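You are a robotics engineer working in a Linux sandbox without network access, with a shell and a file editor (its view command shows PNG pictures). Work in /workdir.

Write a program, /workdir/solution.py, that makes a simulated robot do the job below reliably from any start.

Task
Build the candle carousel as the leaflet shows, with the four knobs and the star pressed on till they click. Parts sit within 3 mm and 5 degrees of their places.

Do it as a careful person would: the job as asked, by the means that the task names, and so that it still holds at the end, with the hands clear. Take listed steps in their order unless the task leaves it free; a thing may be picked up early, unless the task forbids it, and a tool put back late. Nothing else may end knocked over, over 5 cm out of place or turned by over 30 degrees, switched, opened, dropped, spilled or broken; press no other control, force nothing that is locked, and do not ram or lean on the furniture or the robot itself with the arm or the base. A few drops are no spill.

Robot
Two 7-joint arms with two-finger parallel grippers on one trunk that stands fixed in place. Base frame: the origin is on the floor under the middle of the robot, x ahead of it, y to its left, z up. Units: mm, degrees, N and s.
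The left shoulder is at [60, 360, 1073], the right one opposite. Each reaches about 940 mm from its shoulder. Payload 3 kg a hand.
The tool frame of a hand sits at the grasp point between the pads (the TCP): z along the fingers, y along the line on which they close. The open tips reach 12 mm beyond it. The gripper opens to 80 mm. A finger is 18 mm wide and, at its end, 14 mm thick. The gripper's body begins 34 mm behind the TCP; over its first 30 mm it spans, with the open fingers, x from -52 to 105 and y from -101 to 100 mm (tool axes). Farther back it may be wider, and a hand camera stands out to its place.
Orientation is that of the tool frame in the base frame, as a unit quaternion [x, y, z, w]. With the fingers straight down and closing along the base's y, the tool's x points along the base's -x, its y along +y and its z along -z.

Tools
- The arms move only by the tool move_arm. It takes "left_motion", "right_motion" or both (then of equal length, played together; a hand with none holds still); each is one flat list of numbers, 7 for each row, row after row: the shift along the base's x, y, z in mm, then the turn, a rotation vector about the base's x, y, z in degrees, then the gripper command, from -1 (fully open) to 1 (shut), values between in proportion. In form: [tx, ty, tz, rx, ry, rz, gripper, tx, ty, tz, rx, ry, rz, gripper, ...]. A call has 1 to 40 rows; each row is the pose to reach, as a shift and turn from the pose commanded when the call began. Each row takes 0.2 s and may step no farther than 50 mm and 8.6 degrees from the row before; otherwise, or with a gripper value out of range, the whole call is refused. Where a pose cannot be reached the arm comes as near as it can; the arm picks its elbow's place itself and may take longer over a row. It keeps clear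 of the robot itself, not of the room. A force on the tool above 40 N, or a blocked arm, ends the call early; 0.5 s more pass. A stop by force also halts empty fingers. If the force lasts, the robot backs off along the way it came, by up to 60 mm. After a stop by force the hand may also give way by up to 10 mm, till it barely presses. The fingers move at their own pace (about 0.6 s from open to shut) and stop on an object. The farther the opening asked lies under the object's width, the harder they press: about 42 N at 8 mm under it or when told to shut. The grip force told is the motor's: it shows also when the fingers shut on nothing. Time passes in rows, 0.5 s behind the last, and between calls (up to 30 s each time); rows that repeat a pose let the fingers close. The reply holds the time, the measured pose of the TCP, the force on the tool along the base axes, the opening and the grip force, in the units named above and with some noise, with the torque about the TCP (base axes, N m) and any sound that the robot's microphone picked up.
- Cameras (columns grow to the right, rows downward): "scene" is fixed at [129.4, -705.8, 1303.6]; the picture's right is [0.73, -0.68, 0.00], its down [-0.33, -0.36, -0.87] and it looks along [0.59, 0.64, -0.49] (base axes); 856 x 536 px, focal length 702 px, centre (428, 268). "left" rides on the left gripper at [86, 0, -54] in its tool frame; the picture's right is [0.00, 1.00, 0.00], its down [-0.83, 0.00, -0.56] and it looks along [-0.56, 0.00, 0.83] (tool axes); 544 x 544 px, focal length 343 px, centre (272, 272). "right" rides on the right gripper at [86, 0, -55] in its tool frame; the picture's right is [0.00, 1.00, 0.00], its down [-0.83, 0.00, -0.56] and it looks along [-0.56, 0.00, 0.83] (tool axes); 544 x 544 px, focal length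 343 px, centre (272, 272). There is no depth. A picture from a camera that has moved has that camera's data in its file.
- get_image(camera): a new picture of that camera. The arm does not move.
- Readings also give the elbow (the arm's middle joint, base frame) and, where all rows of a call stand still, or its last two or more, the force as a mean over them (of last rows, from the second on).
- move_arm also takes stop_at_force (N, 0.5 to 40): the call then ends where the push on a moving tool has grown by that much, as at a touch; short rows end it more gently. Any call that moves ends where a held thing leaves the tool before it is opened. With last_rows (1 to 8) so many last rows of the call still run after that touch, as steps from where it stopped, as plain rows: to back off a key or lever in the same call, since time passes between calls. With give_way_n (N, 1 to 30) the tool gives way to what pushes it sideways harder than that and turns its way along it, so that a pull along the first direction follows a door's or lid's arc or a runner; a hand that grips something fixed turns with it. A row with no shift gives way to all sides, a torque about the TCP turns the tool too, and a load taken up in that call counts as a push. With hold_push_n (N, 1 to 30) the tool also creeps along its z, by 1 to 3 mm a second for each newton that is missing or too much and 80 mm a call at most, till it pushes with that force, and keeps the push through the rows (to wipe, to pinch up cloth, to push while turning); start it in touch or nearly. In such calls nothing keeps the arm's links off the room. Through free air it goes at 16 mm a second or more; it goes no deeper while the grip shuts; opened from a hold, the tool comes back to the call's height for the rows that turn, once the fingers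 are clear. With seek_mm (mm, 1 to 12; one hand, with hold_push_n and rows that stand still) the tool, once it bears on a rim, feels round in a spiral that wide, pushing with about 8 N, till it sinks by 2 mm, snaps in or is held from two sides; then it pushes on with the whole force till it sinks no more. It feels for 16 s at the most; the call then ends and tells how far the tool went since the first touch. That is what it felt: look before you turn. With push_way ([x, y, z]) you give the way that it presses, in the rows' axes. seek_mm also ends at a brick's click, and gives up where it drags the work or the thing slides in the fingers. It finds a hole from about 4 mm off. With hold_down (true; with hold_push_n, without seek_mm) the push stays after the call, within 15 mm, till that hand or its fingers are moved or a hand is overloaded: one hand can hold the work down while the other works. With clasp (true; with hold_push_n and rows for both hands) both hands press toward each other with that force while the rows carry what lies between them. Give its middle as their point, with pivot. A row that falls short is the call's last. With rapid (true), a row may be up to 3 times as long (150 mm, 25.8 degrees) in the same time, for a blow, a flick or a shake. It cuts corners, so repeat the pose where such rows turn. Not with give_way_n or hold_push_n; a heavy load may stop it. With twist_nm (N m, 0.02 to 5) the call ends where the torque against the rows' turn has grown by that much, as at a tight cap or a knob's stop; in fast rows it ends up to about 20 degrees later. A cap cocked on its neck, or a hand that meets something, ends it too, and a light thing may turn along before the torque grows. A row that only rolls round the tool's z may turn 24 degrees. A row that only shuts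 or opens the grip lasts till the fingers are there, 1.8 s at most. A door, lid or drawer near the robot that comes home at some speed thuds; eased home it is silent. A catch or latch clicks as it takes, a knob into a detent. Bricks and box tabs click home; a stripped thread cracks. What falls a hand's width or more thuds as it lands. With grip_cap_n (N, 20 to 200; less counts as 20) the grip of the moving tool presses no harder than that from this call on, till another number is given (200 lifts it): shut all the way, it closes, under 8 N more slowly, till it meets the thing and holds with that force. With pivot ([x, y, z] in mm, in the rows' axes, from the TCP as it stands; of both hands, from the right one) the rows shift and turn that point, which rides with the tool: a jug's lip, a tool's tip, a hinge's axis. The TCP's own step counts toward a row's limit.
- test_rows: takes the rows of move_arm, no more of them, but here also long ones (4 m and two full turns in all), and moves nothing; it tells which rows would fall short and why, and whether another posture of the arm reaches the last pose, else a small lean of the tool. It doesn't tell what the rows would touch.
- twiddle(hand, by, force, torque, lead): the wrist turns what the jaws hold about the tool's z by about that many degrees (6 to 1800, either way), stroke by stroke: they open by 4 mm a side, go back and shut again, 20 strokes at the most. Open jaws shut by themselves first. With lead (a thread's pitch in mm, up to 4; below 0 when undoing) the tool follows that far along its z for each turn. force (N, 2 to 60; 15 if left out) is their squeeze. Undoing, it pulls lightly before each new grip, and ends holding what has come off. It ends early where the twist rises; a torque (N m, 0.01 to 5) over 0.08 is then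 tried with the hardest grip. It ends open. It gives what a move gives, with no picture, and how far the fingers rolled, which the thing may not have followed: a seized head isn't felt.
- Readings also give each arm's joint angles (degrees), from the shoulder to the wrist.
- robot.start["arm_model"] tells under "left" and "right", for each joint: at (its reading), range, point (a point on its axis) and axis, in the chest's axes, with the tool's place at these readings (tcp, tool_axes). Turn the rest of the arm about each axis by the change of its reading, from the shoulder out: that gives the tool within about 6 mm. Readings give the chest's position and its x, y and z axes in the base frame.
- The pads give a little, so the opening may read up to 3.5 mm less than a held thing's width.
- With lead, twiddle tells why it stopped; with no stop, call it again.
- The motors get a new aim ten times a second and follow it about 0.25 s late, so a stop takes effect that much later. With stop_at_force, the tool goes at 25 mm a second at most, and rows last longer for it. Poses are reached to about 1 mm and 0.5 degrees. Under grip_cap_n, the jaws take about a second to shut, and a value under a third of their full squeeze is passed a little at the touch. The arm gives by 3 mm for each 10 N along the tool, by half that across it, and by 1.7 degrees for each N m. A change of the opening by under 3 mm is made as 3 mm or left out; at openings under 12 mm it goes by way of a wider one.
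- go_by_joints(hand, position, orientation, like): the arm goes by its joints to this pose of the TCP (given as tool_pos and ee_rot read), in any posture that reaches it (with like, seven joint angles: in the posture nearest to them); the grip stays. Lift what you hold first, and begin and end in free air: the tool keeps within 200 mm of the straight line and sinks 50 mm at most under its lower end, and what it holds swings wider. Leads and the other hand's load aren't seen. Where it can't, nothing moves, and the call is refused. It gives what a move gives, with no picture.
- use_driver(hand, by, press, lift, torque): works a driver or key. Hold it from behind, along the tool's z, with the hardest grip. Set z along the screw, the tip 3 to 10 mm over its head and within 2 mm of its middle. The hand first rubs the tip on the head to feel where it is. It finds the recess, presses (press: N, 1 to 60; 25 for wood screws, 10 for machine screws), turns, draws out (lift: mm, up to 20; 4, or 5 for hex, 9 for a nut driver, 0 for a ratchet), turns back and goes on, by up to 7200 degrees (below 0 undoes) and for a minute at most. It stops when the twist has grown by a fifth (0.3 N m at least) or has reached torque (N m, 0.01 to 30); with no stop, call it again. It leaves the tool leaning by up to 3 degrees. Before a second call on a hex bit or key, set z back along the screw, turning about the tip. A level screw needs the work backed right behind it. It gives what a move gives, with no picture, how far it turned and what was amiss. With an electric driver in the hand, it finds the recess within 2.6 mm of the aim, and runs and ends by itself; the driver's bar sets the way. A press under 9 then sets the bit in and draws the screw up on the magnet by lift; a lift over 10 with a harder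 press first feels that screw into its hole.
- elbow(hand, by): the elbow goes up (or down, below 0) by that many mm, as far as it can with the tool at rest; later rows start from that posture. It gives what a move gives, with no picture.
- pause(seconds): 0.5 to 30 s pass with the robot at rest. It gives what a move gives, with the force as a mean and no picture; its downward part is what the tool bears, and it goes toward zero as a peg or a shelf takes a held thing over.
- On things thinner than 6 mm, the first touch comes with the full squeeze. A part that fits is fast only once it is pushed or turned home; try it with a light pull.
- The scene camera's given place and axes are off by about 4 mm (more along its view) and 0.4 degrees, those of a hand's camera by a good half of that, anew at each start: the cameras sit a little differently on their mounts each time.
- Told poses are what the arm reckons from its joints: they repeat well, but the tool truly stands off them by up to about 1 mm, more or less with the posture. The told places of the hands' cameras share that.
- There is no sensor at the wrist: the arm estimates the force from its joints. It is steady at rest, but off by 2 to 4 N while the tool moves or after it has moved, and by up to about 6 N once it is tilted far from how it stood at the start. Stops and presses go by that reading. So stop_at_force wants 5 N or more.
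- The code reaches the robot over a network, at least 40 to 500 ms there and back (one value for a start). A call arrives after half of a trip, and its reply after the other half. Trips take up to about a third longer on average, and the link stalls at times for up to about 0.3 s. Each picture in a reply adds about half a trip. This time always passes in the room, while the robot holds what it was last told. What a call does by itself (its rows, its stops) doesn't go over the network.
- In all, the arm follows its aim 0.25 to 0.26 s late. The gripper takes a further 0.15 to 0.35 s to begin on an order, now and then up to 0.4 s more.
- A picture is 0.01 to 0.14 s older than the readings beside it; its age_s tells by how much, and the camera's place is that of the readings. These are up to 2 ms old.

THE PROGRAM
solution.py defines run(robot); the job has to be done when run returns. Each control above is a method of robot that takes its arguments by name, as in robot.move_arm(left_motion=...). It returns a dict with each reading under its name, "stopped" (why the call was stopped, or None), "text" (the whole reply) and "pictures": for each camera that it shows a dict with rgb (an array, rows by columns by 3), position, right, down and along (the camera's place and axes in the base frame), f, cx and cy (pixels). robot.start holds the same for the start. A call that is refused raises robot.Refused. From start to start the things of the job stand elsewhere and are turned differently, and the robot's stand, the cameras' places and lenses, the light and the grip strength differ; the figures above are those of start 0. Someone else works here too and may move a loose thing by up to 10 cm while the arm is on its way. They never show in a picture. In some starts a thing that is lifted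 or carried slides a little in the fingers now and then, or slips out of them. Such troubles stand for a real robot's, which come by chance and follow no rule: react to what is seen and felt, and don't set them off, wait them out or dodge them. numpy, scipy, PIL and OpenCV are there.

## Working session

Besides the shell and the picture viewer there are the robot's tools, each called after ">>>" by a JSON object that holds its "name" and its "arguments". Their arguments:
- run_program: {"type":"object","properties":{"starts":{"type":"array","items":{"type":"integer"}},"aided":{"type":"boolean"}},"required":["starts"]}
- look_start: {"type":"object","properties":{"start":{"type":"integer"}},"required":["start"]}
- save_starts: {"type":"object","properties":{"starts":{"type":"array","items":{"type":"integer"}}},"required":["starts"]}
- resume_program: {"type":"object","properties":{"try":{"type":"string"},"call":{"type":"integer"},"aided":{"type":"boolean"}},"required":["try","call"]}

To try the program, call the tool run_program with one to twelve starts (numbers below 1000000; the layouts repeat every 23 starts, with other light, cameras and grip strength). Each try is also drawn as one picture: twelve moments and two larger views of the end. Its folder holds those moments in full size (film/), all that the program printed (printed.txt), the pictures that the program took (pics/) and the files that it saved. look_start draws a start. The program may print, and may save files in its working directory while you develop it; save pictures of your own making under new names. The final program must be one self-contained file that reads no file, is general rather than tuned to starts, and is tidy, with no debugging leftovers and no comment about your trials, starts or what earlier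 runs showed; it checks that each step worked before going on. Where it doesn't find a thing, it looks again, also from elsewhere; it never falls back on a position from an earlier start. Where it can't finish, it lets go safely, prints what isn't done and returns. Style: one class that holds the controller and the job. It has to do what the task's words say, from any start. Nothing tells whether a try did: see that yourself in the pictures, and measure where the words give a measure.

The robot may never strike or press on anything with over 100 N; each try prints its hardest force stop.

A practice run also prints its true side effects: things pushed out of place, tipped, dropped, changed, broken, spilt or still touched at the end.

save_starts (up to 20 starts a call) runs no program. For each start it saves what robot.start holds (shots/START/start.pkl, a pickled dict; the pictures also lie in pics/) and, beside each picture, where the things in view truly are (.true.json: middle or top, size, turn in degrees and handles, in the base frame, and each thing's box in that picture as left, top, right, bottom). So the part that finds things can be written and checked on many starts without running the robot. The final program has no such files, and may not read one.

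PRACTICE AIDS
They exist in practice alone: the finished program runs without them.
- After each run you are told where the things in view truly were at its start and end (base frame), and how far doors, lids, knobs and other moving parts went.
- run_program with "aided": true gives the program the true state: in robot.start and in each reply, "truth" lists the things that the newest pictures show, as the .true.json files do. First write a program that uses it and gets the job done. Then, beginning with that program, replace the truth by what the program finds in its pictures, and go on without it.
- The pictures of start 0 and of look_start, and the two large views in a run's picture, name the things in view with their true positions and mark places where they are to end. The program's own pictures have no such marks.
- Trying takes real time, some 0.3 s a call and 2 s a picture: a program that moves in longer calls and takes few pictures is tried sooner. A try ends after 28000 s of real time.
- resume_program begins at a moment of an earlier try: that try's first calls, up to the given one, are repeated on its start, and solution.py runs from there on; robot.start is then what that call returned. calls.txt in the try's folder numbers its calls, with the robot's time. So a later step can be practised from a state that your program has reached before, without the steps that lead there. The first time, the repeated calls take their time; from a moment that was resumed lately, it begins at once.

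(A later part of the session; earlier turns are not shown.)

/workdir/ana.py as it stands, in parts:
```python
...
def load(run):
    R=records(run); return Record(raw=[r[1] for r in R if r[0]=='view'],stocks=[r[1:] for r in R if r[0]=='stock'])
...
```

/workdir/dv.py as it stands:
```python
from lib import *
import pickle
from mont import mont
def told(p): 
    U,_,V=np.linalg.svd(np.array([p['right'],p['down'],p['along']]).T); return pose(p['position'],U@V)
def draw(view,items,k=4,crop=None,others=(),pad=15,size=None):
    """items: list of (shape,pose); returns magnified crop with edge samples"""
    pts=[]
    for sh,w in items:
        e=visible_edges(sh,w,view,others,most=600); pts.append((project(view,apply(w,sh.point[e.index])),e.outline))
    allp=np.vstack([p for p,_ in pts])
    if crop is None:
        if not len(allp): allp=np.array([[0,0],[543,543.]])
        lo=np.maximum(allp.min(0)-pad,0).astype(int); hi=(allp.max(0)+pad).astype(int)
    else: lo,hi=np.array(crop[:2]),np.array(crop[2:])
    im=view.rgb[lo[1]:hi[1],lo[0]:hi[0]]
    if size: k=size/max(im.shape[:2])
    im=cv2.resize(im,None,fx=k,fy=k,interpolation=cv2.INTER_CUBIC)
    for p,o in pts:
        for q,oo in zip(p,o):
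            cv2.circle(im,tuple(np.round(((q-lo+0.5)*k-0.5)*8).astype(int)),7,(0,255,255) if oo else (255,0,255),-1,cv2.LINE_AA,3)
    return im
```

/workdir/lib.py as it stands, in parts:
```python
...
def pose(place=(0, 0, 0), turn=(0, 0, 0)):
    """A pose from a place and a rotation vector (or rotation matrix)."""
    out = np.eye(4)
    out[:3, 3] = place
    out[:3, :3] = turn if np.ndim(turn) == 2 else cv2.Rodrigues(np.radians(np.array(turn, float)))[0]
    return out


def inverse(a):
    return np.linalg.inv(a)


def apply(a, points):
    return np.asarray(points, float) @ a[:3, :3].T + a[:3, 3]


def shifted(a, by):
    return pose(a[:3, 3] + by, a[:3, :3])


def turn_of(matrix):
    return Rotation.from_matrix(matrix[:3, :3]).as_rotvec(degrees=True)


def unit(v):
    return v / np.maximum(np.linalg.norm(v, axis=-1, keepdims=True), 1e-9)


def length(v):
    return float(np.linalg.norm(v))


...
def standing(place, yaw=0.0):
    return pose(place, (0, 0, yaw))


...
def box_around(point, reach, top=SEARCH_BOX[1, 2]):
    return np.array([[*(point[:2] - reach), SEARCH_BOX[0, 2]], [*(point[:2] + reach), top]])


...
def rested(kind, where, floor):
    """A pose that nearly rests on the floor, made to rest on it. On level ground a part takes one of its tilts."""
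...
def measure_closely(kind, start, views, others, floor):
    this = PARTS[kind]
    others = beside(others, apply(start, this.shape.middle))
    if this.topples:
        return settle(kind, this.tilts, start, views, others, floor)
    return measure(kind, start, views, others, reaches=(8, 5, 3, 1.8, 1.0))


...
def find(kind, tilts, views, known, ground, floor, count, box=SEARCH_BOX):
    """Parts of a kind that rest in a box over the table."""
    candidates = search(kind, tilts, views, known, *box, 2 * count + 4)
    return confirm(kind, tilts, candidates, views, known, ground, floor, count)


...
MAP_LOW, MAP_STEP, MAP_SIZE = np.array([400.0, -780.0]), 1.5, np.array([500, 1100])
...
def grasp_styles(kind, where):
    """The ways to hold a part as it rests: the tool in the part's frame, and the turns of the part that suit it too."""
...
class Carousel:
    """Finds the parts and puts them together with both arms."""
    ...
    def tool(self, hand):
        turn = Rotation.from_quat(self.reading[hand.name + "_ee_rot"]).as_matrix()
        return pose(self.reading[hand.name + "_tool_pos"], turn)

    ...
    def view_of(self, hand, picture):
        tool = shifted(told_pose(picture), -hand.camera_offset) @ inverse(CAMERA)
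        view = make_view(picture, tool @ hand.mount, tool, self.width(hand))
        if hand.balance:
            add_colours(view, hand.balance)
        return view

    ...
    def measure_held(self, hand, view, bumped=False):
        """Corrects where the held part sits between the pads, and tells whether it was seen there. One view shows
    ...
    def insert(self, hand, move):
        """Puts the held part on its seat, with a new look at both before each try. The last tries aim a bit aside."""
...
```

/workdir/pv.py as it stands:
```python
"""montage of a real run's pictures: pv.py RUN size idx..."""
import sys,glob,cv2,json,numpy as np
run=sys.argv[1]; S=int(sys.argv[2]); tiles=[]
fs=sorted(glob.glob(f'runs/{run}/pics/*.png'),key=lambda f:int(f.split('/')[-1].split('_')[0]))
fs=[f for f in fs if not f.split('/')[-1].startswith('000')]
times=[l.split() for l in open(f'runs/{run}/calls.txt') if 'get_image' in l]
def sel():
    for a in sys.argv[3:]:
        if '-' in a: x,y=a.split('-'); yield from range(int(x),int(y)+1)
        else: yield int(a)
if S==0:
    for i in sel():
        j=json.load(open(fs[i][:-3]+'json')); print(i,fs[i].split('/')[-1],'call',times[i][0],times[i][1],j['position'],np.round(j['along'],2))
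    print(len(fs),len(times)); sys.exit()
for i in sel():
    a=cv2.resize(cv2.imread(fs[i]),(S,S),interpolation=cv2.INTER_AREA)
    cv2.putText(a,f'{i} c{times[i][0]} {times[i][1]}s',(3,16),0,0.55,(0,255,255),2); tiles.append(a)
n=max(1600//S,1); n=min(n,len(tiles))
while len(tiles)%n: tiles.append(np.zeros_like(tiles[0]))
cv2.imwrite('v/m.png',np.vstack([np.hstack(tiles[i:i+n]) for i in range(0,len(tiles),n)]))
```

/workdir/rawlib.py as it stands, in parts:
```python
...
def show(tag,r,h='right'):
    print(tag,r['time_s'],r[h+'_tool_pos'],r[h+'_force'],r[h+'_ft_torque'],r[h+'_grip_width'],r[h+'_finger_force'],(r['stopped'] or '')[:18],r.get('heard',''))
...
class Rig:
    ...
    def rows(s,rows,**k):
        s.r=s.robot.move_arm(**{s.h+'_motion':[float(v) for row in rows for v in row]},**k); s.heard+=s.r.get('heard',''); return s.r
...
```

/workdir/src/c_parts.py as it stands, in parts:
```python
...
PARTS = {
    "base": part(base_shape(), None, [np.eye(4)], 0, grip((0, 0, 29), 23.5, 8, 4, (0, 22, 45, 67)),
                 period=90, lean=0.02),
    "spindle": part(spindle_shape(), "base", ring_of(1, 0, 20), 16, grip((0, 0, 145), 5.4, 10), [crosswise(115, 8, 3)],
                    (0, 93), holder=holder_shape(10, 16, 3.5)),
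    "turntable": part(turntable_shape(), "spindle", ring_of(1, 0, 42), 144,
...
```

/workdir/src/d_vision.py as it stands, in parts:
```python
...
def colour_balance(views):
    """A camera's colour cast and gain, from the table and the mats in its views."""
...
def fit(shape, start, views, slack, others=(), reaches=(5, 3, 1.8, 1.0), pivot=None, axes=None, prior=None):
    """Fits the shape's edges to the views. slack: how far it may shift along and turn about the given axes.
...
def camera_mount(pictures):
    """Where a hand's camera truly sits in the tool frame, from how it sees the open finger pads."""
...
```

View /workdir/v/m.png

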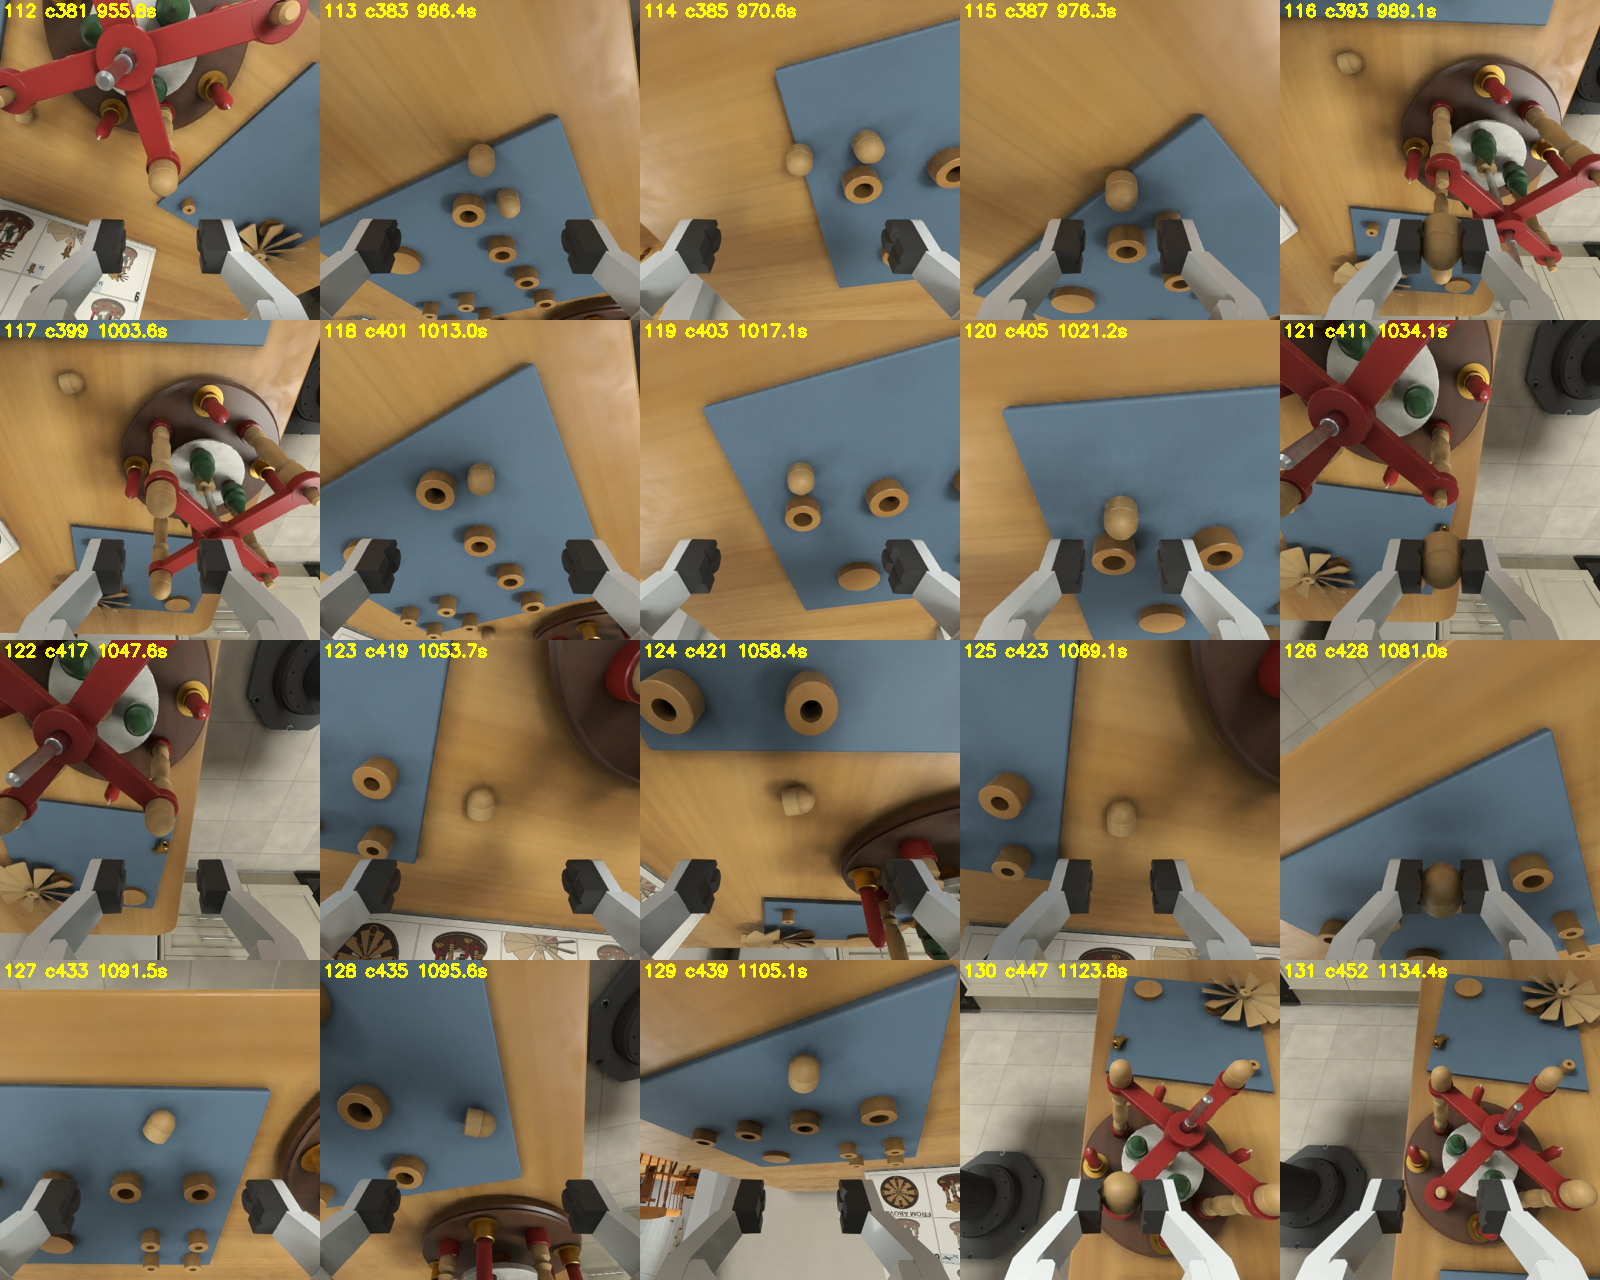

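```bash
cd /workdir && sed -n 436,456p runs/057_start132/calls.txt | tr '\n' ';'; echo; python - <<'E'
import subprocess
print(subprocess.run('python pv.py 057_start130 0 128-190 | cut -c1-90 | awk "{print \\$1,\\$2,\\$4,\\$5,\\$6,\\$7,\\$8}"',shell=True,capture_output=True,text=True).stdout)
E
```

```text
436 1101.8 s move_arm;437 1103.3 s move_arm;438 1105.0 s elbow;439 1105.1 s get_image;440 1110.2 s move_arm;441 1112.1 s move_arm;442 1113.9 s move_arm;443 1119.0 s move_arm;444 1120.7 s move_arm;445 1122.8 s elbow;446 1123.7 s move_arm;447 1123.8 s get_image;448 1126.3 s move_arm;449 1130.7 s move_arm;450 1132.6 s move_arm;451 1134.2 s move_arm;452 1134.4 s get_image;453 1140.1 s move_arm;454 1144.3 s move_arm;455 1144.5 s get_image;456 1148.4 s move_arm;
128 456_right.png 409 967.8 [590.6, -255.8, 879.3]
129 459_left.png 412 981.3 [622.0, -80.0, 832.9]
130 465_left.png 418 993.7 [641.9, 238.6, 969.4]
131 471_left.png 424 1007.5 [643.3, 239.9, 973.3]
132 475_right.png 427 1019.1 [576.9, -203.6, 880.0]
133 477_right.png 429 1023.1 [640.8, -286.6, 879.1]
134 479_right.png 431 1028.6 [577.7, -204.5, 841.6]
135 485_right.png 437 1040.3 [689.1, -26.5, 984.6]
136 491_right.png 443 1054.4 [688.8, -26.9, 987.5]
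137 493_right.png 445 1060.0 [740.0, -105.6, 870.8]
138 495_right.png 447 1063.8 [641.2, -99.4, 850.1]
139 498_right.png 449 1072.8 [719.9, -121.0, 801.0]
140 502_left.png 453 1083.7 [483.9, 489.1, 1043.9]
141 504_left.png 455 1086.7 [637.4, 511.2, 1044.0]
142 506_left.png 457 1089.8 [633.8, 288.9, 1044.7]
143 508_left.png 459 1092.6 [483.8, 288.7, 1043.3]
144 510_left.png 461 1095.7 [484.2, 74.9, 1044.4]
145 512_left.png 463 1098.6 [634.7, 88.0, 1044.8]
146 515_right.png 466 1107.1 [483.4, -429.5, 1044.2]
147 517_right.png 468 1110.0 [636.2, -452.5, 1043.6]
148 519_right.png 470 1113.2 [633.2, -229.4, 1044.2]
149 521_right.png 472 1116.1 [482.7, -229.8, 1043.5]
150 523_right.png 474 1119.2 [484.4, -15.2, 1044.3]
151 525_right.png 476 1122.0 [632.7, -29.8, 1043.8]
152 529_left.png 479 1144.2 [720.9, 284.6, 860.6]
153 531_left.png 481 1148.0 [775.5, 378.7, 860.4]
154 533_left.png 483 1156.4 [483.0, 488.2, 1044.1]
155 535_left.png 485 1159.4 [636.9, 511.4, 1044.1]
156 537_left.png 487 1162.5 [633.1, 288.9, 1044.0]
157 539_left.png 489 1165.3 [484.3, 289.2, 1044.5]
158 541_left.png 491 1168.6 [485.3, 74.3, 1044.4]
159 543_left.png 493 1171.3 [633.0, 89.2, 1044.4]
160 546_right.png 496 1179.0 [483.1, -430.2, 1044.1]
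161 548_right.png 498 1181.8 [635.2, -452.4, 1043.4]
162 550_right.png 500 1184.9 [633.1, -229.0, 1044.3]
163 552_right.png 502 1187.8 [482.6, -230.6, 1043.6]
164 554_right.png 504 1191.0 [484.6, -15.1, 1044.7]
165 556_right.png 506 1193.8 [633.0, -29.5, 1043.8]
166 559_right.png 508 1214.2 [490.6, -122.5, 870.6]
167 561_right.png 510 1218.0 [573.7, -184.7, 870.7]
168 563_right.png 512 1224.0 [488.8, -100.4, 827.7]
169 569_right.png 518 1236.0 [588.5, 72.2, 983.5]
170 575_right.png 524 1249.6 [589.4, 72.3, 987.5]
171 577_right.png 526 1256.0 [722.9, -62.0, 834.7]
172 579_right.png 528 1259.5 [759.1, -152.2, 834.0]
173 581_right.png 530 1267.0 [750.1, -88.6, 791.2]
174 588_right.png 536 1279.0 [500.9, 7.1, 929.8]
175 590_right.png 538 1283.7 [749.7, -88.4, 805.4]
176 596_left.png 544 1298.1 [483.7, 488.5, 1044.7]
177 598_left.png 546 1301.0 [636.7, 511.1, 1043.8]
178 600_left.png 548 1304.2 [633.6, 289.5, 1043.9]
179 602_left.png 550 1307.1 [483.4, 289.0, 1044.0]
180 604_left.png 552 1310.3 [485.4, 74.3, 1044.6]
181 606_left.png 554 1313.0 [633.8, 89.2, 1044.5]
182 609_right.png 557 1321.0 [483.4, -429.4, 1044.0]
183 611_right.png 559 1323.8 [635.8, -452.1, 1044.3]
184 613_right.png 561 1327.1 [633.4, -229.8, 1043.3]
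185 615_right.png 563 1330.1 [482.5, -230.1, 1044.8]
186 617_right.png 565 1333.2 [484.5, -15.2, 1043.7]
187 619_right.png 567 1336.0 [632.6, -29.7, 1043.9]
188 623_left.png 570 1348.9 [569.6, 166.4, 1007.8]
189 625_left.png 572 1352.6 [486.7, 103.0, 1008.6]
190 628_right.png 575 1363.0 [758.0, -152.3, 845.1]
353 353     
```

```bash
cd /workdir && python pv.py 057_start130 400 136 137 138 139 144 151 152 153 171 172 173 174
```

```text
(no output)
```

View /workdir/v/m.png

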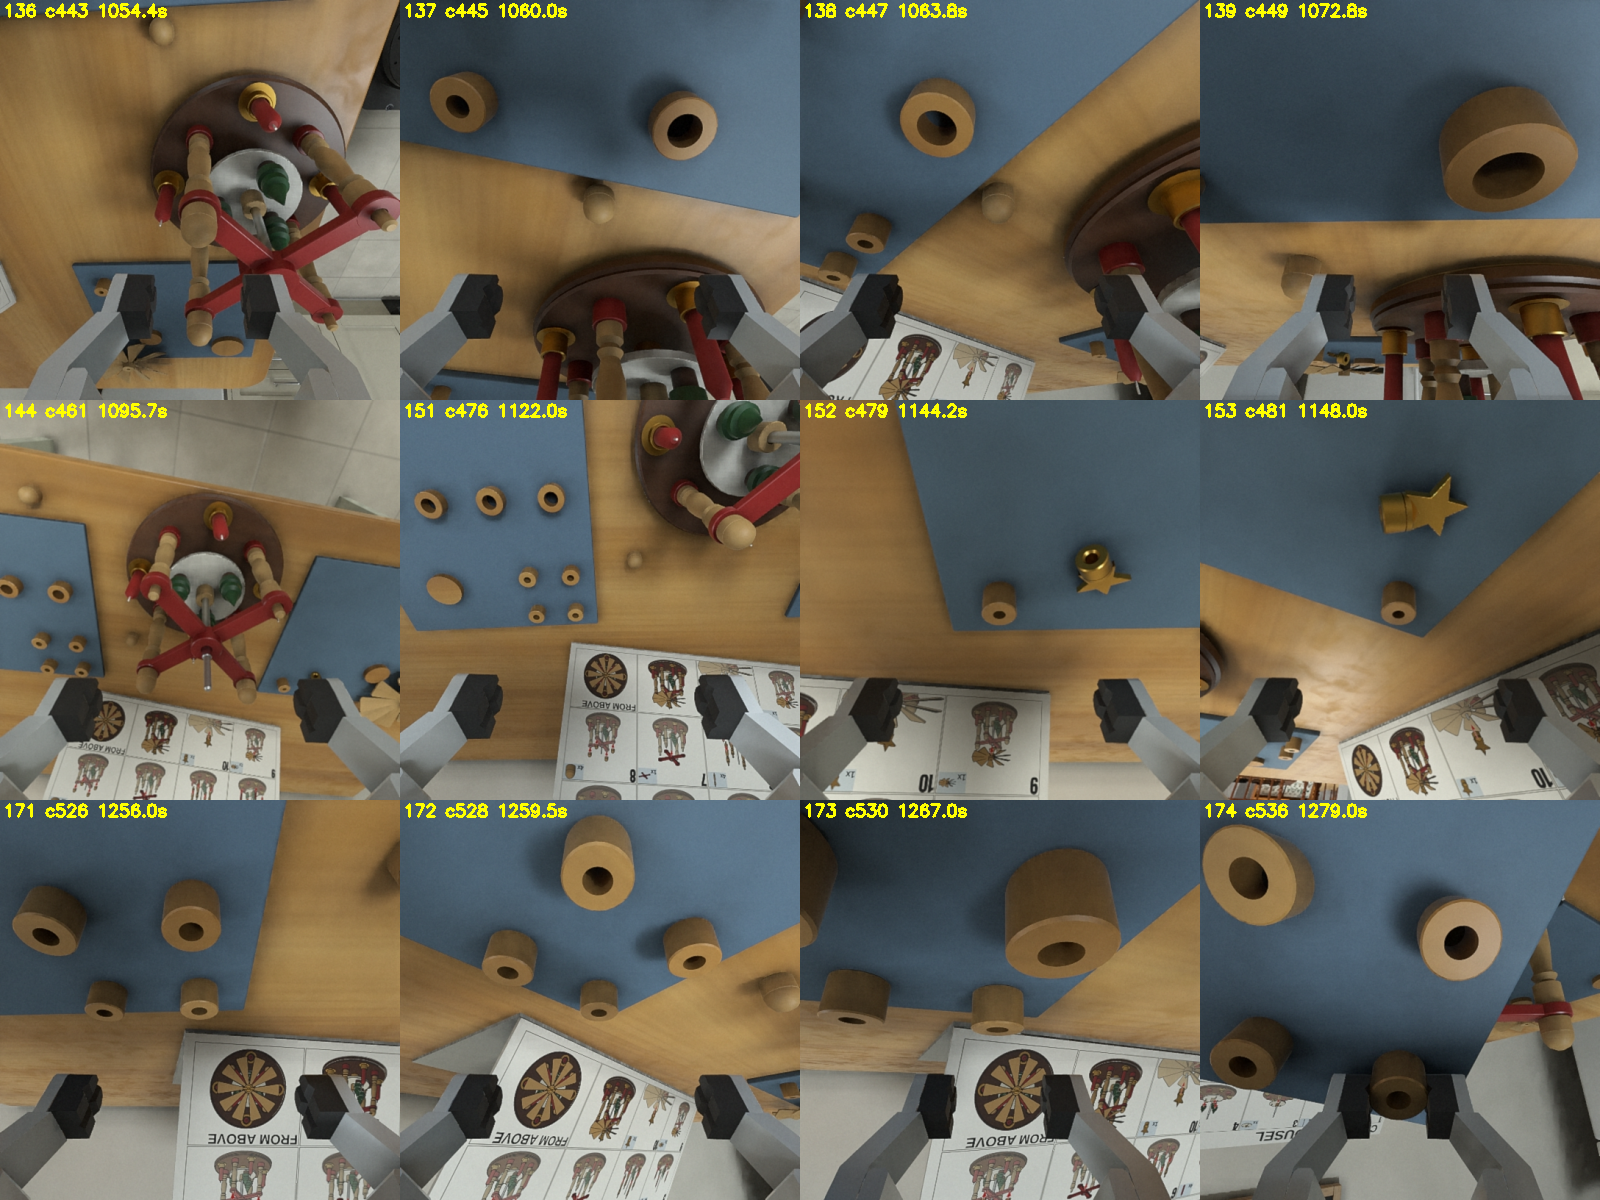

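```bash
cd /workdir && cat raw.py rawlib.py; cat exp2.py | head -30; cat sv.py t48.py ana.py | head -80
```

```text
import numpy as np, json
def run(robot):
    g=dict(np=np); exec(open('/workdir/exp2.py').read(),g); g['go'](robot)
import numpy as np, cv2
def show(tag,r,h='right'):
    print(tag,r['time_s'],r[h+'_tool_pos'],r[h+'_force'],r[h+'_ft_torque'],r[h+'_grip_width'],r[h+'_finger_force'],(r['stopped'] or '')[:18],r.get('heard',''))
def truth(robot,cam='right',kinds=('pillar','base'),save=None):
    r=robot.get_image(camera=cam)
    if save: cv2.imwrite('/workdir/v/'+save,r['pictures'][cam]['rgb'][...,::-1])
    print('   ',[(t['name'][-6:],t['centre'],t['tilt'],t['yaw']) for t in r.get('truth') or [] if any(k in t['name'] for k in kinds) and not(t['centre'][2]==814)])
    return r
class Rig:
    def __init__(s,robot,h='right'): s.robot=robot; s.h=h; s.r=robot.start; s.g=1.0; s.heard=''
    def pos(s): return np.array(s.r[s.h+'_tool_pos'])
    def rows(s,rows,**k):
        s.r=s.robot.move_arm(**{s.h+'_motion':[float(v) for row in rows for v in row]},**k); s.heard+=s.r.get('heard',''); return s.r
    def to(s,p,n=3,hold=1,**k):
        d=np.array(p)-s.pos(); return s.rows([[*(d*min(i,n)/n),0,0,0,s.g] for i in range(1,n+hold+1)],**k)
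    def grip(s,w,n=3): s.g=1-w/40; return s.rows([[0,0,0,0,0,0,s.g]]*n)
    def state(s,near):
        r=s.robot.get_image(camera='scene'); s.heard+=r.get('heard',''); T=r['truth']
        p=min((t for t in T if 'pillar' in t['name']),key=lambda t:np.hypot(t['centre'][0]-near[0],t['centre'][1]-near[1]))
        b=[t for t in T if 'base' in t['name']][0]
        return p,b
import sys,time; sys.path.insert(0,'/workdir')
from rawlib import *
def go(robot):
    out=open('/workdir/v/exp.log','a'); log=lambda *a: (print(*a,file=out),out.flush()); log('=== new'); t0=time.time()
    rng=np.random.default_rng(1); H=4
    R=Rig(robot); z=R.pos()[2]; R.to((744.8,103.2,z+H),1,2); log('first',R.pos()); R.grip(34); R.grip(34,1)
    p,b=R.state(R.pos()); log(p['centre'],p['tilt'],b['centre'],R.heard)
    for dx in [3,-3,3,-3,4,-4,4,-4,5,-5,5,-5,6,-6,6,-6,7,-7,7,-7]:
        if p['centre'][2]!=824 or abs(p['centre'][0]-743)>12: return
        c=np.array([p['centre'][0]+0.3,p['centre'][1]+0.3,z]); R.to(c,1,2); R.grip(0); c=R.pos()
        R.to(c+(dx,rng.uniform(-1.5,1.5),H),1,2)
        f=R.r['right_force']; d=np.round(R.pos()-c,1)
        R.grip(34,3); R.grip(34,1); p2,b2=R.state(R.pos())
        log(d,'->',p2['centre'],p2['tilt'],np.subtract(b2['centre'],b['centre'])[:2],p2['yaw']-p['yaw'],R.heard); p,b=p2,b2
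"""sv.py RUN i j k ... : montage of views with the model overlaid"""
from ana import *
D=load(sys.argv[1]); raw='-r' in sys.argv
ims=[(mk(D.raw[int(i)]).rgb if raw else overlay(D.raw[int(i)])) for i in sys.argv[2:] if i!='-r']
mont(ims,'v/m.png',3 if len(ims)!=4 else 2,scale=0.8 if len(ims)>2 else 1)
from t21 import *
import gzip
def state(run,n):
    c=Carousel.__new__(Carousel); vars(c).update(pickle.load(gzip.open(f'runs/{run}/states/{n}.pkl'))); c.tried=[]
    c.holders=[(PARTS[k].holder,p) for k,p in c.holders]; return c
def ms(m): return 'NOWAY' if m.cost==np.inf else '[%.1f %s %s>%s seat %s goal %s]'%(m.cost,'LR'[m.arm],tl(m.start@m.style.grasp),tl(m.goal@m.style.grasp),m.seat,ps(m.goal))
if __name__=='__main__':
  for run,n,k in(('015_start10',443,'star'),('015_start12',153,'tree'),('015_start5',457,'knob')):
    c=state(run,n); x=[t for t in c.all_of(k) if t.seat is None][0]; t=time.time(); m=c.plan_for(x); print(run,ps(x.pose),ms(m),'%.0fs'%(time.time()-t))
    t=time.time(); s=plan_shove(k,x.pose,c.ground.table,c.shoulders,room_over(c.heights(x)))
    if s.cost<np.inf:
        x.pose=shifted(x.pose,0.8*s.shift); print('  shove',round(s.cost,1),s.arm,ps(s.tool),s.shift.round(),'%.0fs'%(time.time()-t),ms(c.plan_for(x)))
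import os
os.environ['OMP_NUM_THREADS']='1'; os.environ['OPENBLAS_NUM_THREADS']='1'
from dv import *
import lib, time, sys, glob
from harness import ps as _ps
def ps(p): return _ps(lib,p)
NAMES={'carousel base':'base','steel spindle':'spindle','white turntable':'turntable','fir tree':'tree','turned pillar':'pillar','red cross brace':'brace','little red candle':'candle','fan wheel':'fan','pillar knob':'knob'}
def records(run):
    f=open(f'/workdir/runs/{run}/views.pkl','rb'); out=[]
    while True:
        try: out.append(pickle.load(f))
        except Exception: return out
def mk(d):
    p=dict(d['pic'],rgb=cv2.imdecode(d['png'],1)); v=make_view(p,d['pose'],d['tool'],d['w']); add_colours(v,d['balance']); v.d=d; return v
def load(run):
    R=records(run); return Record(raw=[r[1] for r in R if r[0]=='view'],stocks=[r[1:] for r in R if r[0]=='stock'])
def offline(things,ground):
    c=Carousel.__new__(Carousel); c.shoulders=[np.array([60,360,1073.]),np.array([60,-360,1073.])]
    c.things=[Record(kind=k,pose=p.copy(),seat=s) for k,p,s in things]; c.ground=ground; c.doubted=[]; c.tried=[]; c.misses=0
    c.holders=[(PARTS[t.kind].holder,pose(t.pose[:3,3])) for t in c.things if PARTS[t.kind].holder and t.seat is None]
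    return c
def showmap(top,extra=None):
    im=cv2.applyColorMap((np.clip((top-735)/200,0,1)**.5*255).astype(np.uint8),cv2.COLORMAP_TURBO)
    if extra is not None: im[~extra]//=2
    return im[120:1000,50:480].transpose(1,0,2)[::-1,::-1,::-1].copy()
def overlay(d,size=544):
    v=mk(d); items=[(PARTS[k].shape,p) for k,p,s in d['things']]
    if d['held']: items.append((PARTS[d['held'][0]].shape,d['tool']@d['held'][1]))
    im=v.rgb.copy()
    for i,(sh,w) in enumerate(items):
        e=visible_edges(sh,w,v,items[:i]+items[i+1:],most=300)
        for q in project(v,apply(w,sh.point[e.index])): im[int(round(q[1])),int(round(q[0]))]=(0,255,255)
    return im
[ctx9] run 036 7/7 built; run 037 (47,54,61,65,64,66): 65 failed (brace/pillar, layout 19)
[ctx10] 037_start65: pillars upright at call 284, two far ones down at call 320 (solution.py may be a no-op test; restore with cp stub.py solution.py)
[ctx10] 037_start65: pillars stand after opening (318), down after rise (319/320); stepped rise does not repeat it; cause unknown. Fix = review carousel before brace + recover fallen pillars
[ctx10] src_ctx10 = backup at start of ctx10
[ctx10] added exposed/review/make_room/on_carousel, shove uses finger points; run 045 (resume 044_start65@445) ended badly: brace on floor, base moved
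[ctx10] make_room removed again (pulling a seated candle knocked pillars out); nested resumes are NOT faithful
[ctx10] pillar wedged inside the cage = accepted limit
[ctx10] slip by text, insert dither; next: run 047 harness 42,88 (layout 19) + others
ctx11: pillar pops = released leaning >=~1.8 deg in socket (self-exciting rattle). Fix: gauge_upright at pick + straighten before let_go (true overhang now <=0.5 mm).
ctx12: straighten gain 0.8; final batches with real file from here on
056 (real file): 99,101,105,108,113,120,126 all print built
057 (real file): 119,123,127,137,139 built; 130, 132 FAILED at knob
```

```bash
cd /workdir && cp lib.py final_057.py && cat > exp2.py <<'E'
import sys,time; sys.path.insert(0,'/workdir')
from rawlib import *
def go(robot):
    print(robot.start['text'][:900])
    def tr(save):
        for cam in ('right','scene'):
            r=robot.get_image(camera=cam); cv2.imwrite('/workdir/v/%s_%s.png'%(save,cam),r['pictures'][cam]['rgb'][...,::-1])
            print(save,cam,[(t['name'][-6:],t['centre'],t.get('tilt')) for t in r.get('truth') or [] if 'knob' in t['name'] or ('pillar' in t['name'] and t['centre'][0]<620 and t['centre'][1]<0)])
    tr('a')
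    R=Rig(robot); R.g=1
    show('push',R.rows([[0,0,-0.6*i,0,0,0,1] for i in range(1,16)],stop_at_force=7)); tr('b')
    show('push',R.rows([[0,0,-0.6*i,0,0,0,1] for i in range(1,16)],stop_at_force=7)); tr('c')
E
echo 'import sys; sys.path.insert(0,"/workdir")
from raw import run' > solution.py
```

```text
(no output)
```

>>> {"name": "resume_program", "arguments": {"try": "057_start132", "call": 449, "aided": true}}

```text
start 132: the program ran to its end; ended at 1136 s after 8 calls; force stops 0; side effects: carousel knob2 is still touched; picture: runs/058_start132/film.png
truly, at the start (base frame, mm): carousel base middle [722.0, 3.0, 758.0], turned -89.0 degrees; steel spindle middle [805.0, 171.0, 833.0], turned -97.0 degrees; white turntable middle [625.0, 394.0, 769.0], turned 18.0 degrees; fir tree middle [581.0, 306.0, 775.0], turned 15.0 degrees; fir tree middle [682.0, 291.0, 775.0], turned -9.0 degrees; fir tree middle [705.0, 120.0, 756.0], turned 142.0 degrees; turned pillar middle [841.0, -161.0, 814.0], turned -91.0 degrees; turned pillar middle [841.0, -216.0, 814.0], turned -91.0 degrees; turned pillar middle [781.0, -160.0, 814.0], turned -91.0 degrees; turned pillar middle [781.0, -215.0, 814.0], turned -91.0 degrees; red cross brace middle [794.0, -332.0, 764.0], turned -46.0 degrees; little red candle middle [686.0, -169.0, 778.0], turned -91.0 degrees; little red candle middle [685.0, -235.0, 778.0], turned -91.0 degrees; little red candle middle [685.0, -301.0, 778.0], turned -91.0 degrees; little red candle middle [684.0, -367.0, 778.0], turned -91.0 degrees; fan wheel middle [834.0, 352.0, 759.0], turned 59.0 degrees
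truly, at the end (base frame, mm): carousel base middle [641.0, 3.0, 758.0], turned -89.0 degrees; steel spindle middle [641.0, 3.0, 843.0], turned -130.0 degrees; white turntable middle [641.0, 2.0, 795.0], turned 16.0 degrees; fir tree middle [650.0, -29.0, 815.0], turned 62.0 degrees; fir tree middle [664.0, 26.0, 815.0], turned -145.0 degrees; fir tree middle [609.0, 10.0, 815.0], turned 174.0 degrees; turned pillar middle [592.0, -48.0, 824.0], turned -74.0 degrees; turned pillar middle [590.0, 51.0, 824.0], turned -106.0 degrees; turned pillar middle [691.0, -46.0, 824.0], turned -14.0 degrees; turned pillar middle [689.0, 53.0, 824.0], turned -15.0 degrees; red cross brace middle [640.0, 2.0, 877.0], turned -44.0 degrees; little red candle middle [642.0, -79.0, 791.0], turned -54.0 degrees; little red candle middle [560.0, 1.0, 791.0], turned -72.0 degrees; little red candle middle [722.0, 4.0, 791.0], turned -60.0 degrees; little red candle middle [639.0, 84.0, 791.0], turned -45.0 degrees; fan wheel middle [834.0, 352.0, 759.0], turned 59.0 degrees
time_s: 1130.7
left_tool_pos: [449.8, 449.7, 1050.0]
left_ee_rot: [0.002, 1.0, 0.0, 0.001]
left_force: [-0.8, 0.8, 0.6]
left_ft_torque: [-0.28, -0.03, 0.14]
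left_grip_width: 40.5
left_finger_force: 0.1
left_joint angles: [-4.8, -24.7, -7.8, 147.1, -3.8, 57.4, -10.0]
left_elbow: [2.1, 366.0, 1393.9]
right_tool_pos: [592.7, -59.3, 901.3]
right_ee_rot: [0.611, 0.625, 0.34, -0.347]
right_force: [-1.3, 4.2, 5.5]
right_ft_torque: [-0.42, 0.26, 0.19]
right_grip_width: 18.0
right_finger_force: 38.0
right_joint angles: [-13.6, 29.2, 35.0, 119.9, 70.0, 42.4, 46.9]
right_elbow: [277.9, -364.0, 1316.1]
right joints allow a turn about the tool's z of: [70.0, -340.0]
chest position: [-0.2, 0.1, 1072.9]
chest axes: [[1.0, 0.0, 0.0001], [0.0, 1.0, 0.0], [-0.0001, 0.0, 1.0]]
a right [('pillar', [592.0, -48.0, 824.0], 0)]
a scene [('pillar', [592.0, -48.0, 824.0], 0)]
push 1133.0 [592.9, -58.8, 901.1] [-0.2, 5.6, 1.2] [-0.58, 0.36, 0.29] 18.0 38.6 stopped in row 6 ( 
b right [('pillar', [592.0, -48.0, 824.0], 0)]
b scene [('pillar', [592.0, -48.0, 824.0], 0)]
push 1135.3 [592.8, -59.3, 901.0] [-0.1, 7.1, 0.3] [-0.59, 0.29, 0.07] 18.0 37.8 stopped in row 6 ( 
c right [('pillar', [592.0, -48.0, 824.0], 0)]
c scene [('pillar', [592.0, -48.0, 824.0], 0)]
```

```bash
cd /workdir && python - <<'E'
import cv2,numpy as np,glob
fs=sorted(glob.glob('runs/057_start132/pics/*.png'),key=lambda f:int(f.split('/')[-1].split('_')[0]))
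fs=[f for f in fs if '/000' not in f]
def crop(a): return cv2.resize(a[300:480,182:362],(500,500),interpolation=cv2.INTER_CUBIC)
top=[crop(cv2.imread(fs[130])),crop(cv2.imread('v/a_right.png')),crop(cv2.imread('v/c_right.png'))]
def sc(f): return cv2.resize(cv2.imread(f)[230:330,590:690],(500,500),interpolation=cv2.INTER_CUBIC)
a=cv2.imread('v/a_scene.png'); print(a.shape)
bot=[cv2.resize(a[100:450,430:780],(500,500)),sc('v/a_scene.png'),sc('v/c_scene.png')]
cv2.imwrite('v/m.png',np.vstack([np.hstack(top),np.hstack(bot)]))
E
```

```text
(536, 856, 3)
```

View /workdir/v/m.png

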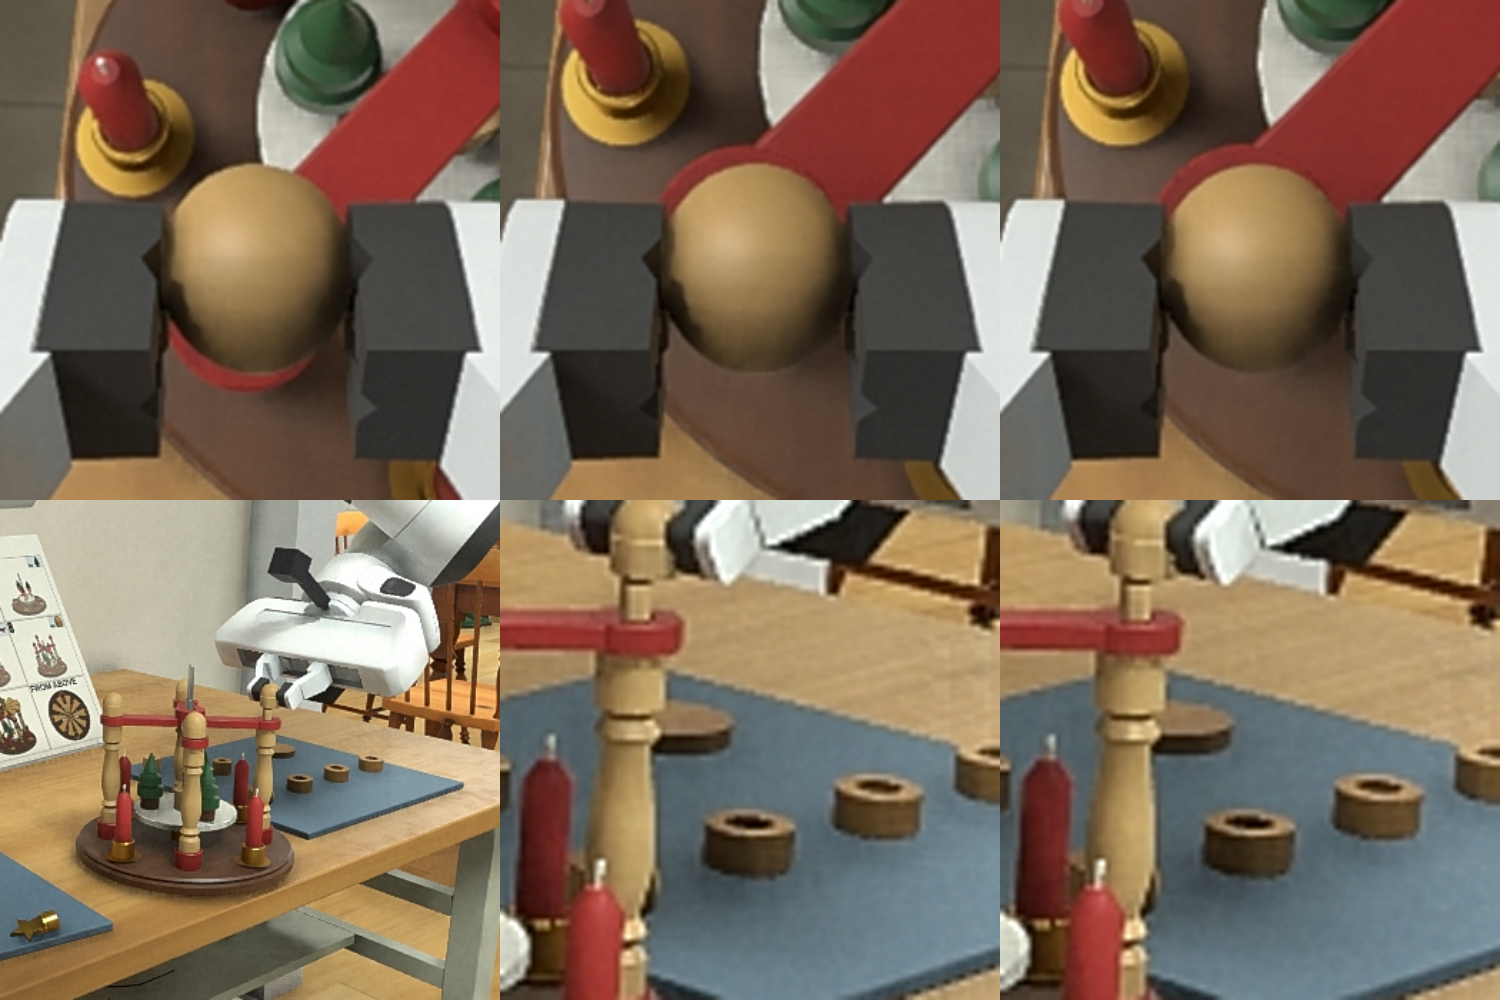

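```bash
cd /workdir && cat > real.py <<'E'
"""views of a run made with the real file"""
from ana import *
import json,pickle
def pictures(run):
    fs=sorted(glob.glob(f'/workdir/runs/{run}/pics/*.png'),key=lambda f:int(f.split('/')[-1].split('_')[0]))
    first=[f for f in fs if '/000_' in f]; fs=[f for f in fs if '/000_' not in f]
    return first,fs
def pic(f):
    j=json.load(open(f[:-3]+'json')); j={k:(np.array(v) if isinstance(v,list) else v) for k,v in j.items()}; j['rgb']=cv2.imread(f)[...,::-1].copy(); j['hand']='left' if 'left' in f else 'right'; return j
class Real:
    def __init__(s,run,start):
        first,s.fs=pictures(run); st=pickle.load(open(f'/workdir/shots/{start}/start.pkl','rb'))
        s.c=c=Carousel(Record(start=st)); s.hands={h.name:h for h in c.hands}
        for h,idx in (('left',range(0,6)),('right',range(6,12))):
            ps_=[pic(s.fs[i]) for i in idx]; hand=s.hands[h]; hand.mount=camera_mount(ps_); hand.balance=colour_balance([c.view_of(hand,p) for p in ps_])
    def view(s,i,w=80):
        p=pic(s.fs[i] if isinstance(i,int) else i); s.c.reading=dict(s.c.reading,**{p['hand']+'_grip_width':w}); return s.c.view_of(s.hands[p['hand']],p)
E
ls shots | tr '\n' ' '; ls runs/057_start132/pics | head -8; ls runs/058_start132/pics
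```

```text
0 1 10 11 12 13 14 15 16 17 18 19 2 20 21 22 3 4 5 6 7 8 9 000_left.json
000_left.png
000_right.json
000_right.png
000_scene.json
000_scene.png
004_left.json
004_left.png
500_right.json
500_right.png
501_scene.json
501_scene.png
503_right.json
503_right.png
504_scene.json
504_scene.png
506_right.json
506_right.png
507_scene.json
507_scene.png
```

>>> {"name": "save_starts", "arguments": {"starts": [130,132]}}

```text
shots/130: start.pkl, pics/000_scene.true.json, pics/000_right.true.json, pics/000_left.true.json
shots/132: start.pkl, pics/000_scene.true.json, pics/000_right.true.json, pics/000_left.true.json
```

```bash
cd /workdir && cat > t95.py <<'E'
from real import *
R=Real('057_start132',132); c=R.c; K=PARTS['knob']; hand=R.hands['right']
fl=np.full(MAP_SIZE[::-1],748,np.float32)
vs=[R.view(127),R.view(128)]
x=find('knob',K.tilts,vs,[],Record(table=np.ones_like(fl,bool),floor=fl),fl,1,box_around(np.array([600,-205,750.]),30))[0]
x=measure_closely('knob',x.pose,vs,[],fl); w=rested('knob',x.pose,fl); print('lying',ps(x.pose),ps(w),x.share, apply(w,(0,0,11)))
v129=R.view(129,35); print('pick view tool',ps(v129.tool))
v=R.view(130,18); va=R.view('runs/058_start132/pics/500_right.png',18); print(ps(v.tool),ps(va.tool))
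true=inverse(va.tool)@standing((592.3,-48,888)); print('true held centre',apply(true,(0,0,11)).round(1))
for st in grasp_styles('knob',w):
    for t in st.turns[:1]:
        g=w@t@st.grasp
        if length(turn_of(inverse(g)@v129.tool))<5 and st.opening==35:
            held=inverse(st.grasp); print('style',ps(g),'centre',apply(held,(0,0,11)).round(1),st.spare)
            for vv in (v,va):
                vv.blockers=vv.blockers[:1]
                hand.held=Record(kind='knob',pose=held.copy(),move=Record(style=st)); ok=c.measure_held(hand,vv); print('   measured',ok,apply(hand.held.pose,(0,0,11)).round(1),ps(vv.tool@hand.held.pose))
v.blockers=v.blockers[:1]
for dz in (-6,-4,-2,0,2,4,6,8):
    s=shifted(v.tool@true,dz*unit(v.pose[:3,3]-apply(v.tool@true,(0,0,11))))
    r=fit(K.shape,s,[v],(1,1,0.01,0.01,0.01,0.01),(),(3,2,1.0)); print(dz,round(r.share,3),round(r.seen),ps(r.pose))
E
python t95.py
```

```text
lying (623.0 -206.8 756.2 | t85.1 az155 yaw-114.9) (623.1 -206.8 757.6 | t90.0 az155 yaw-115.1) 0.6456627189433589 [ 613.09352357 -202.17847801  757.57932341]
pick view tool (612.7 -200.8 835.0 | t149.8 az-28 yaw156.4)
(592.8 -56.5 926.2 | t120.1 az91 yaw91.7) (592.8 -59.6 901.0 | t121.9 az91 yaw91.8)
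true held centre [ 4.4 -0.2 10.9]
style (613.2 -201.9 764.7 | t149.9 az-29 yaw156.2) centre [ 3.6 -0.   6.2] 3.7793234067344876
   measured True [ 3.  -0.1  7.3] (592.5 -48.7 914.1 | t0.6 az115 yaw-178.6)
   measured True [ 3.3 -0.1  7.3] (592.6 -52.1 888.9 | t2.2 az96 yaw-178.5)
style (613.3 -201.8 768.5 | t149.9 az-29 yaw156.2) centre [5.4 0.  9.4] 3
   measured True [-8.2 -0.5 17.2] (592.1 -46.0 899.5 | t1.9 az95 yaw-178.6)
   measured True [ 2.7 -0.1  7.7] (592.6 -52.1 888.2 | t2.8 az95 yaw-178.5)
style (613.2 -201.9 764.8 | t145.9 az-28 yaw156.4) centre [4.1 0.  6. ] 3.7793234067344876
   measured True [ 3.6 -0.1  6.8] (592.5 -48.0 914.9 | t4.0 az-91 yaw-178.6)
   measured True [ 3.6 -0.1  6.9] (592.6 -51.5 889.4 | t1.6 az-96 yaw-178.5)
style (613.3 -201.8 768.6 | t145.9 az-28 yaw156.4) centre [6.2 0.  9.2] 3
   measured True [-7.6 -0.5 16.8] (592.0 -45.2 900.2 | t3.4 az-90 yaw-178.6)
   measured True [ 3.6 -0.   6.9] (592.6 -51.5 889.4 | t1.6 az-97 yaw-178.5)
-6 0.205 178 (591.5 -44.6 907.6 | t1.8 az-89 yaw-0.1)
-4 0.257 176 (591.3 -45.1 909.6 | t1.8 az-89 yaw-0.1)
-2 0.234 174 (591.5 -45.3 911.6 | t1.8 az-89 yaw-0.1)
0 0.192 177 (591.6 -45.4 913.5 | t1.8 az-89 yaw-0.1)
2 0.175 176 (591.9 -45.5 915.5 | t1.8 az-89 yaw-0.1)
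4 0.188 196 (591.8 -45.4 917.5 | t1.8 az-89 yaw-0.1)
6 0.188 195 (591.7 -45.3 919.5 | t1.8 az-89 yaw-0.1)
8 0.168 205 (591.8 -45.5 921.5 | t1.8 az-89 yaw-0.1)
```

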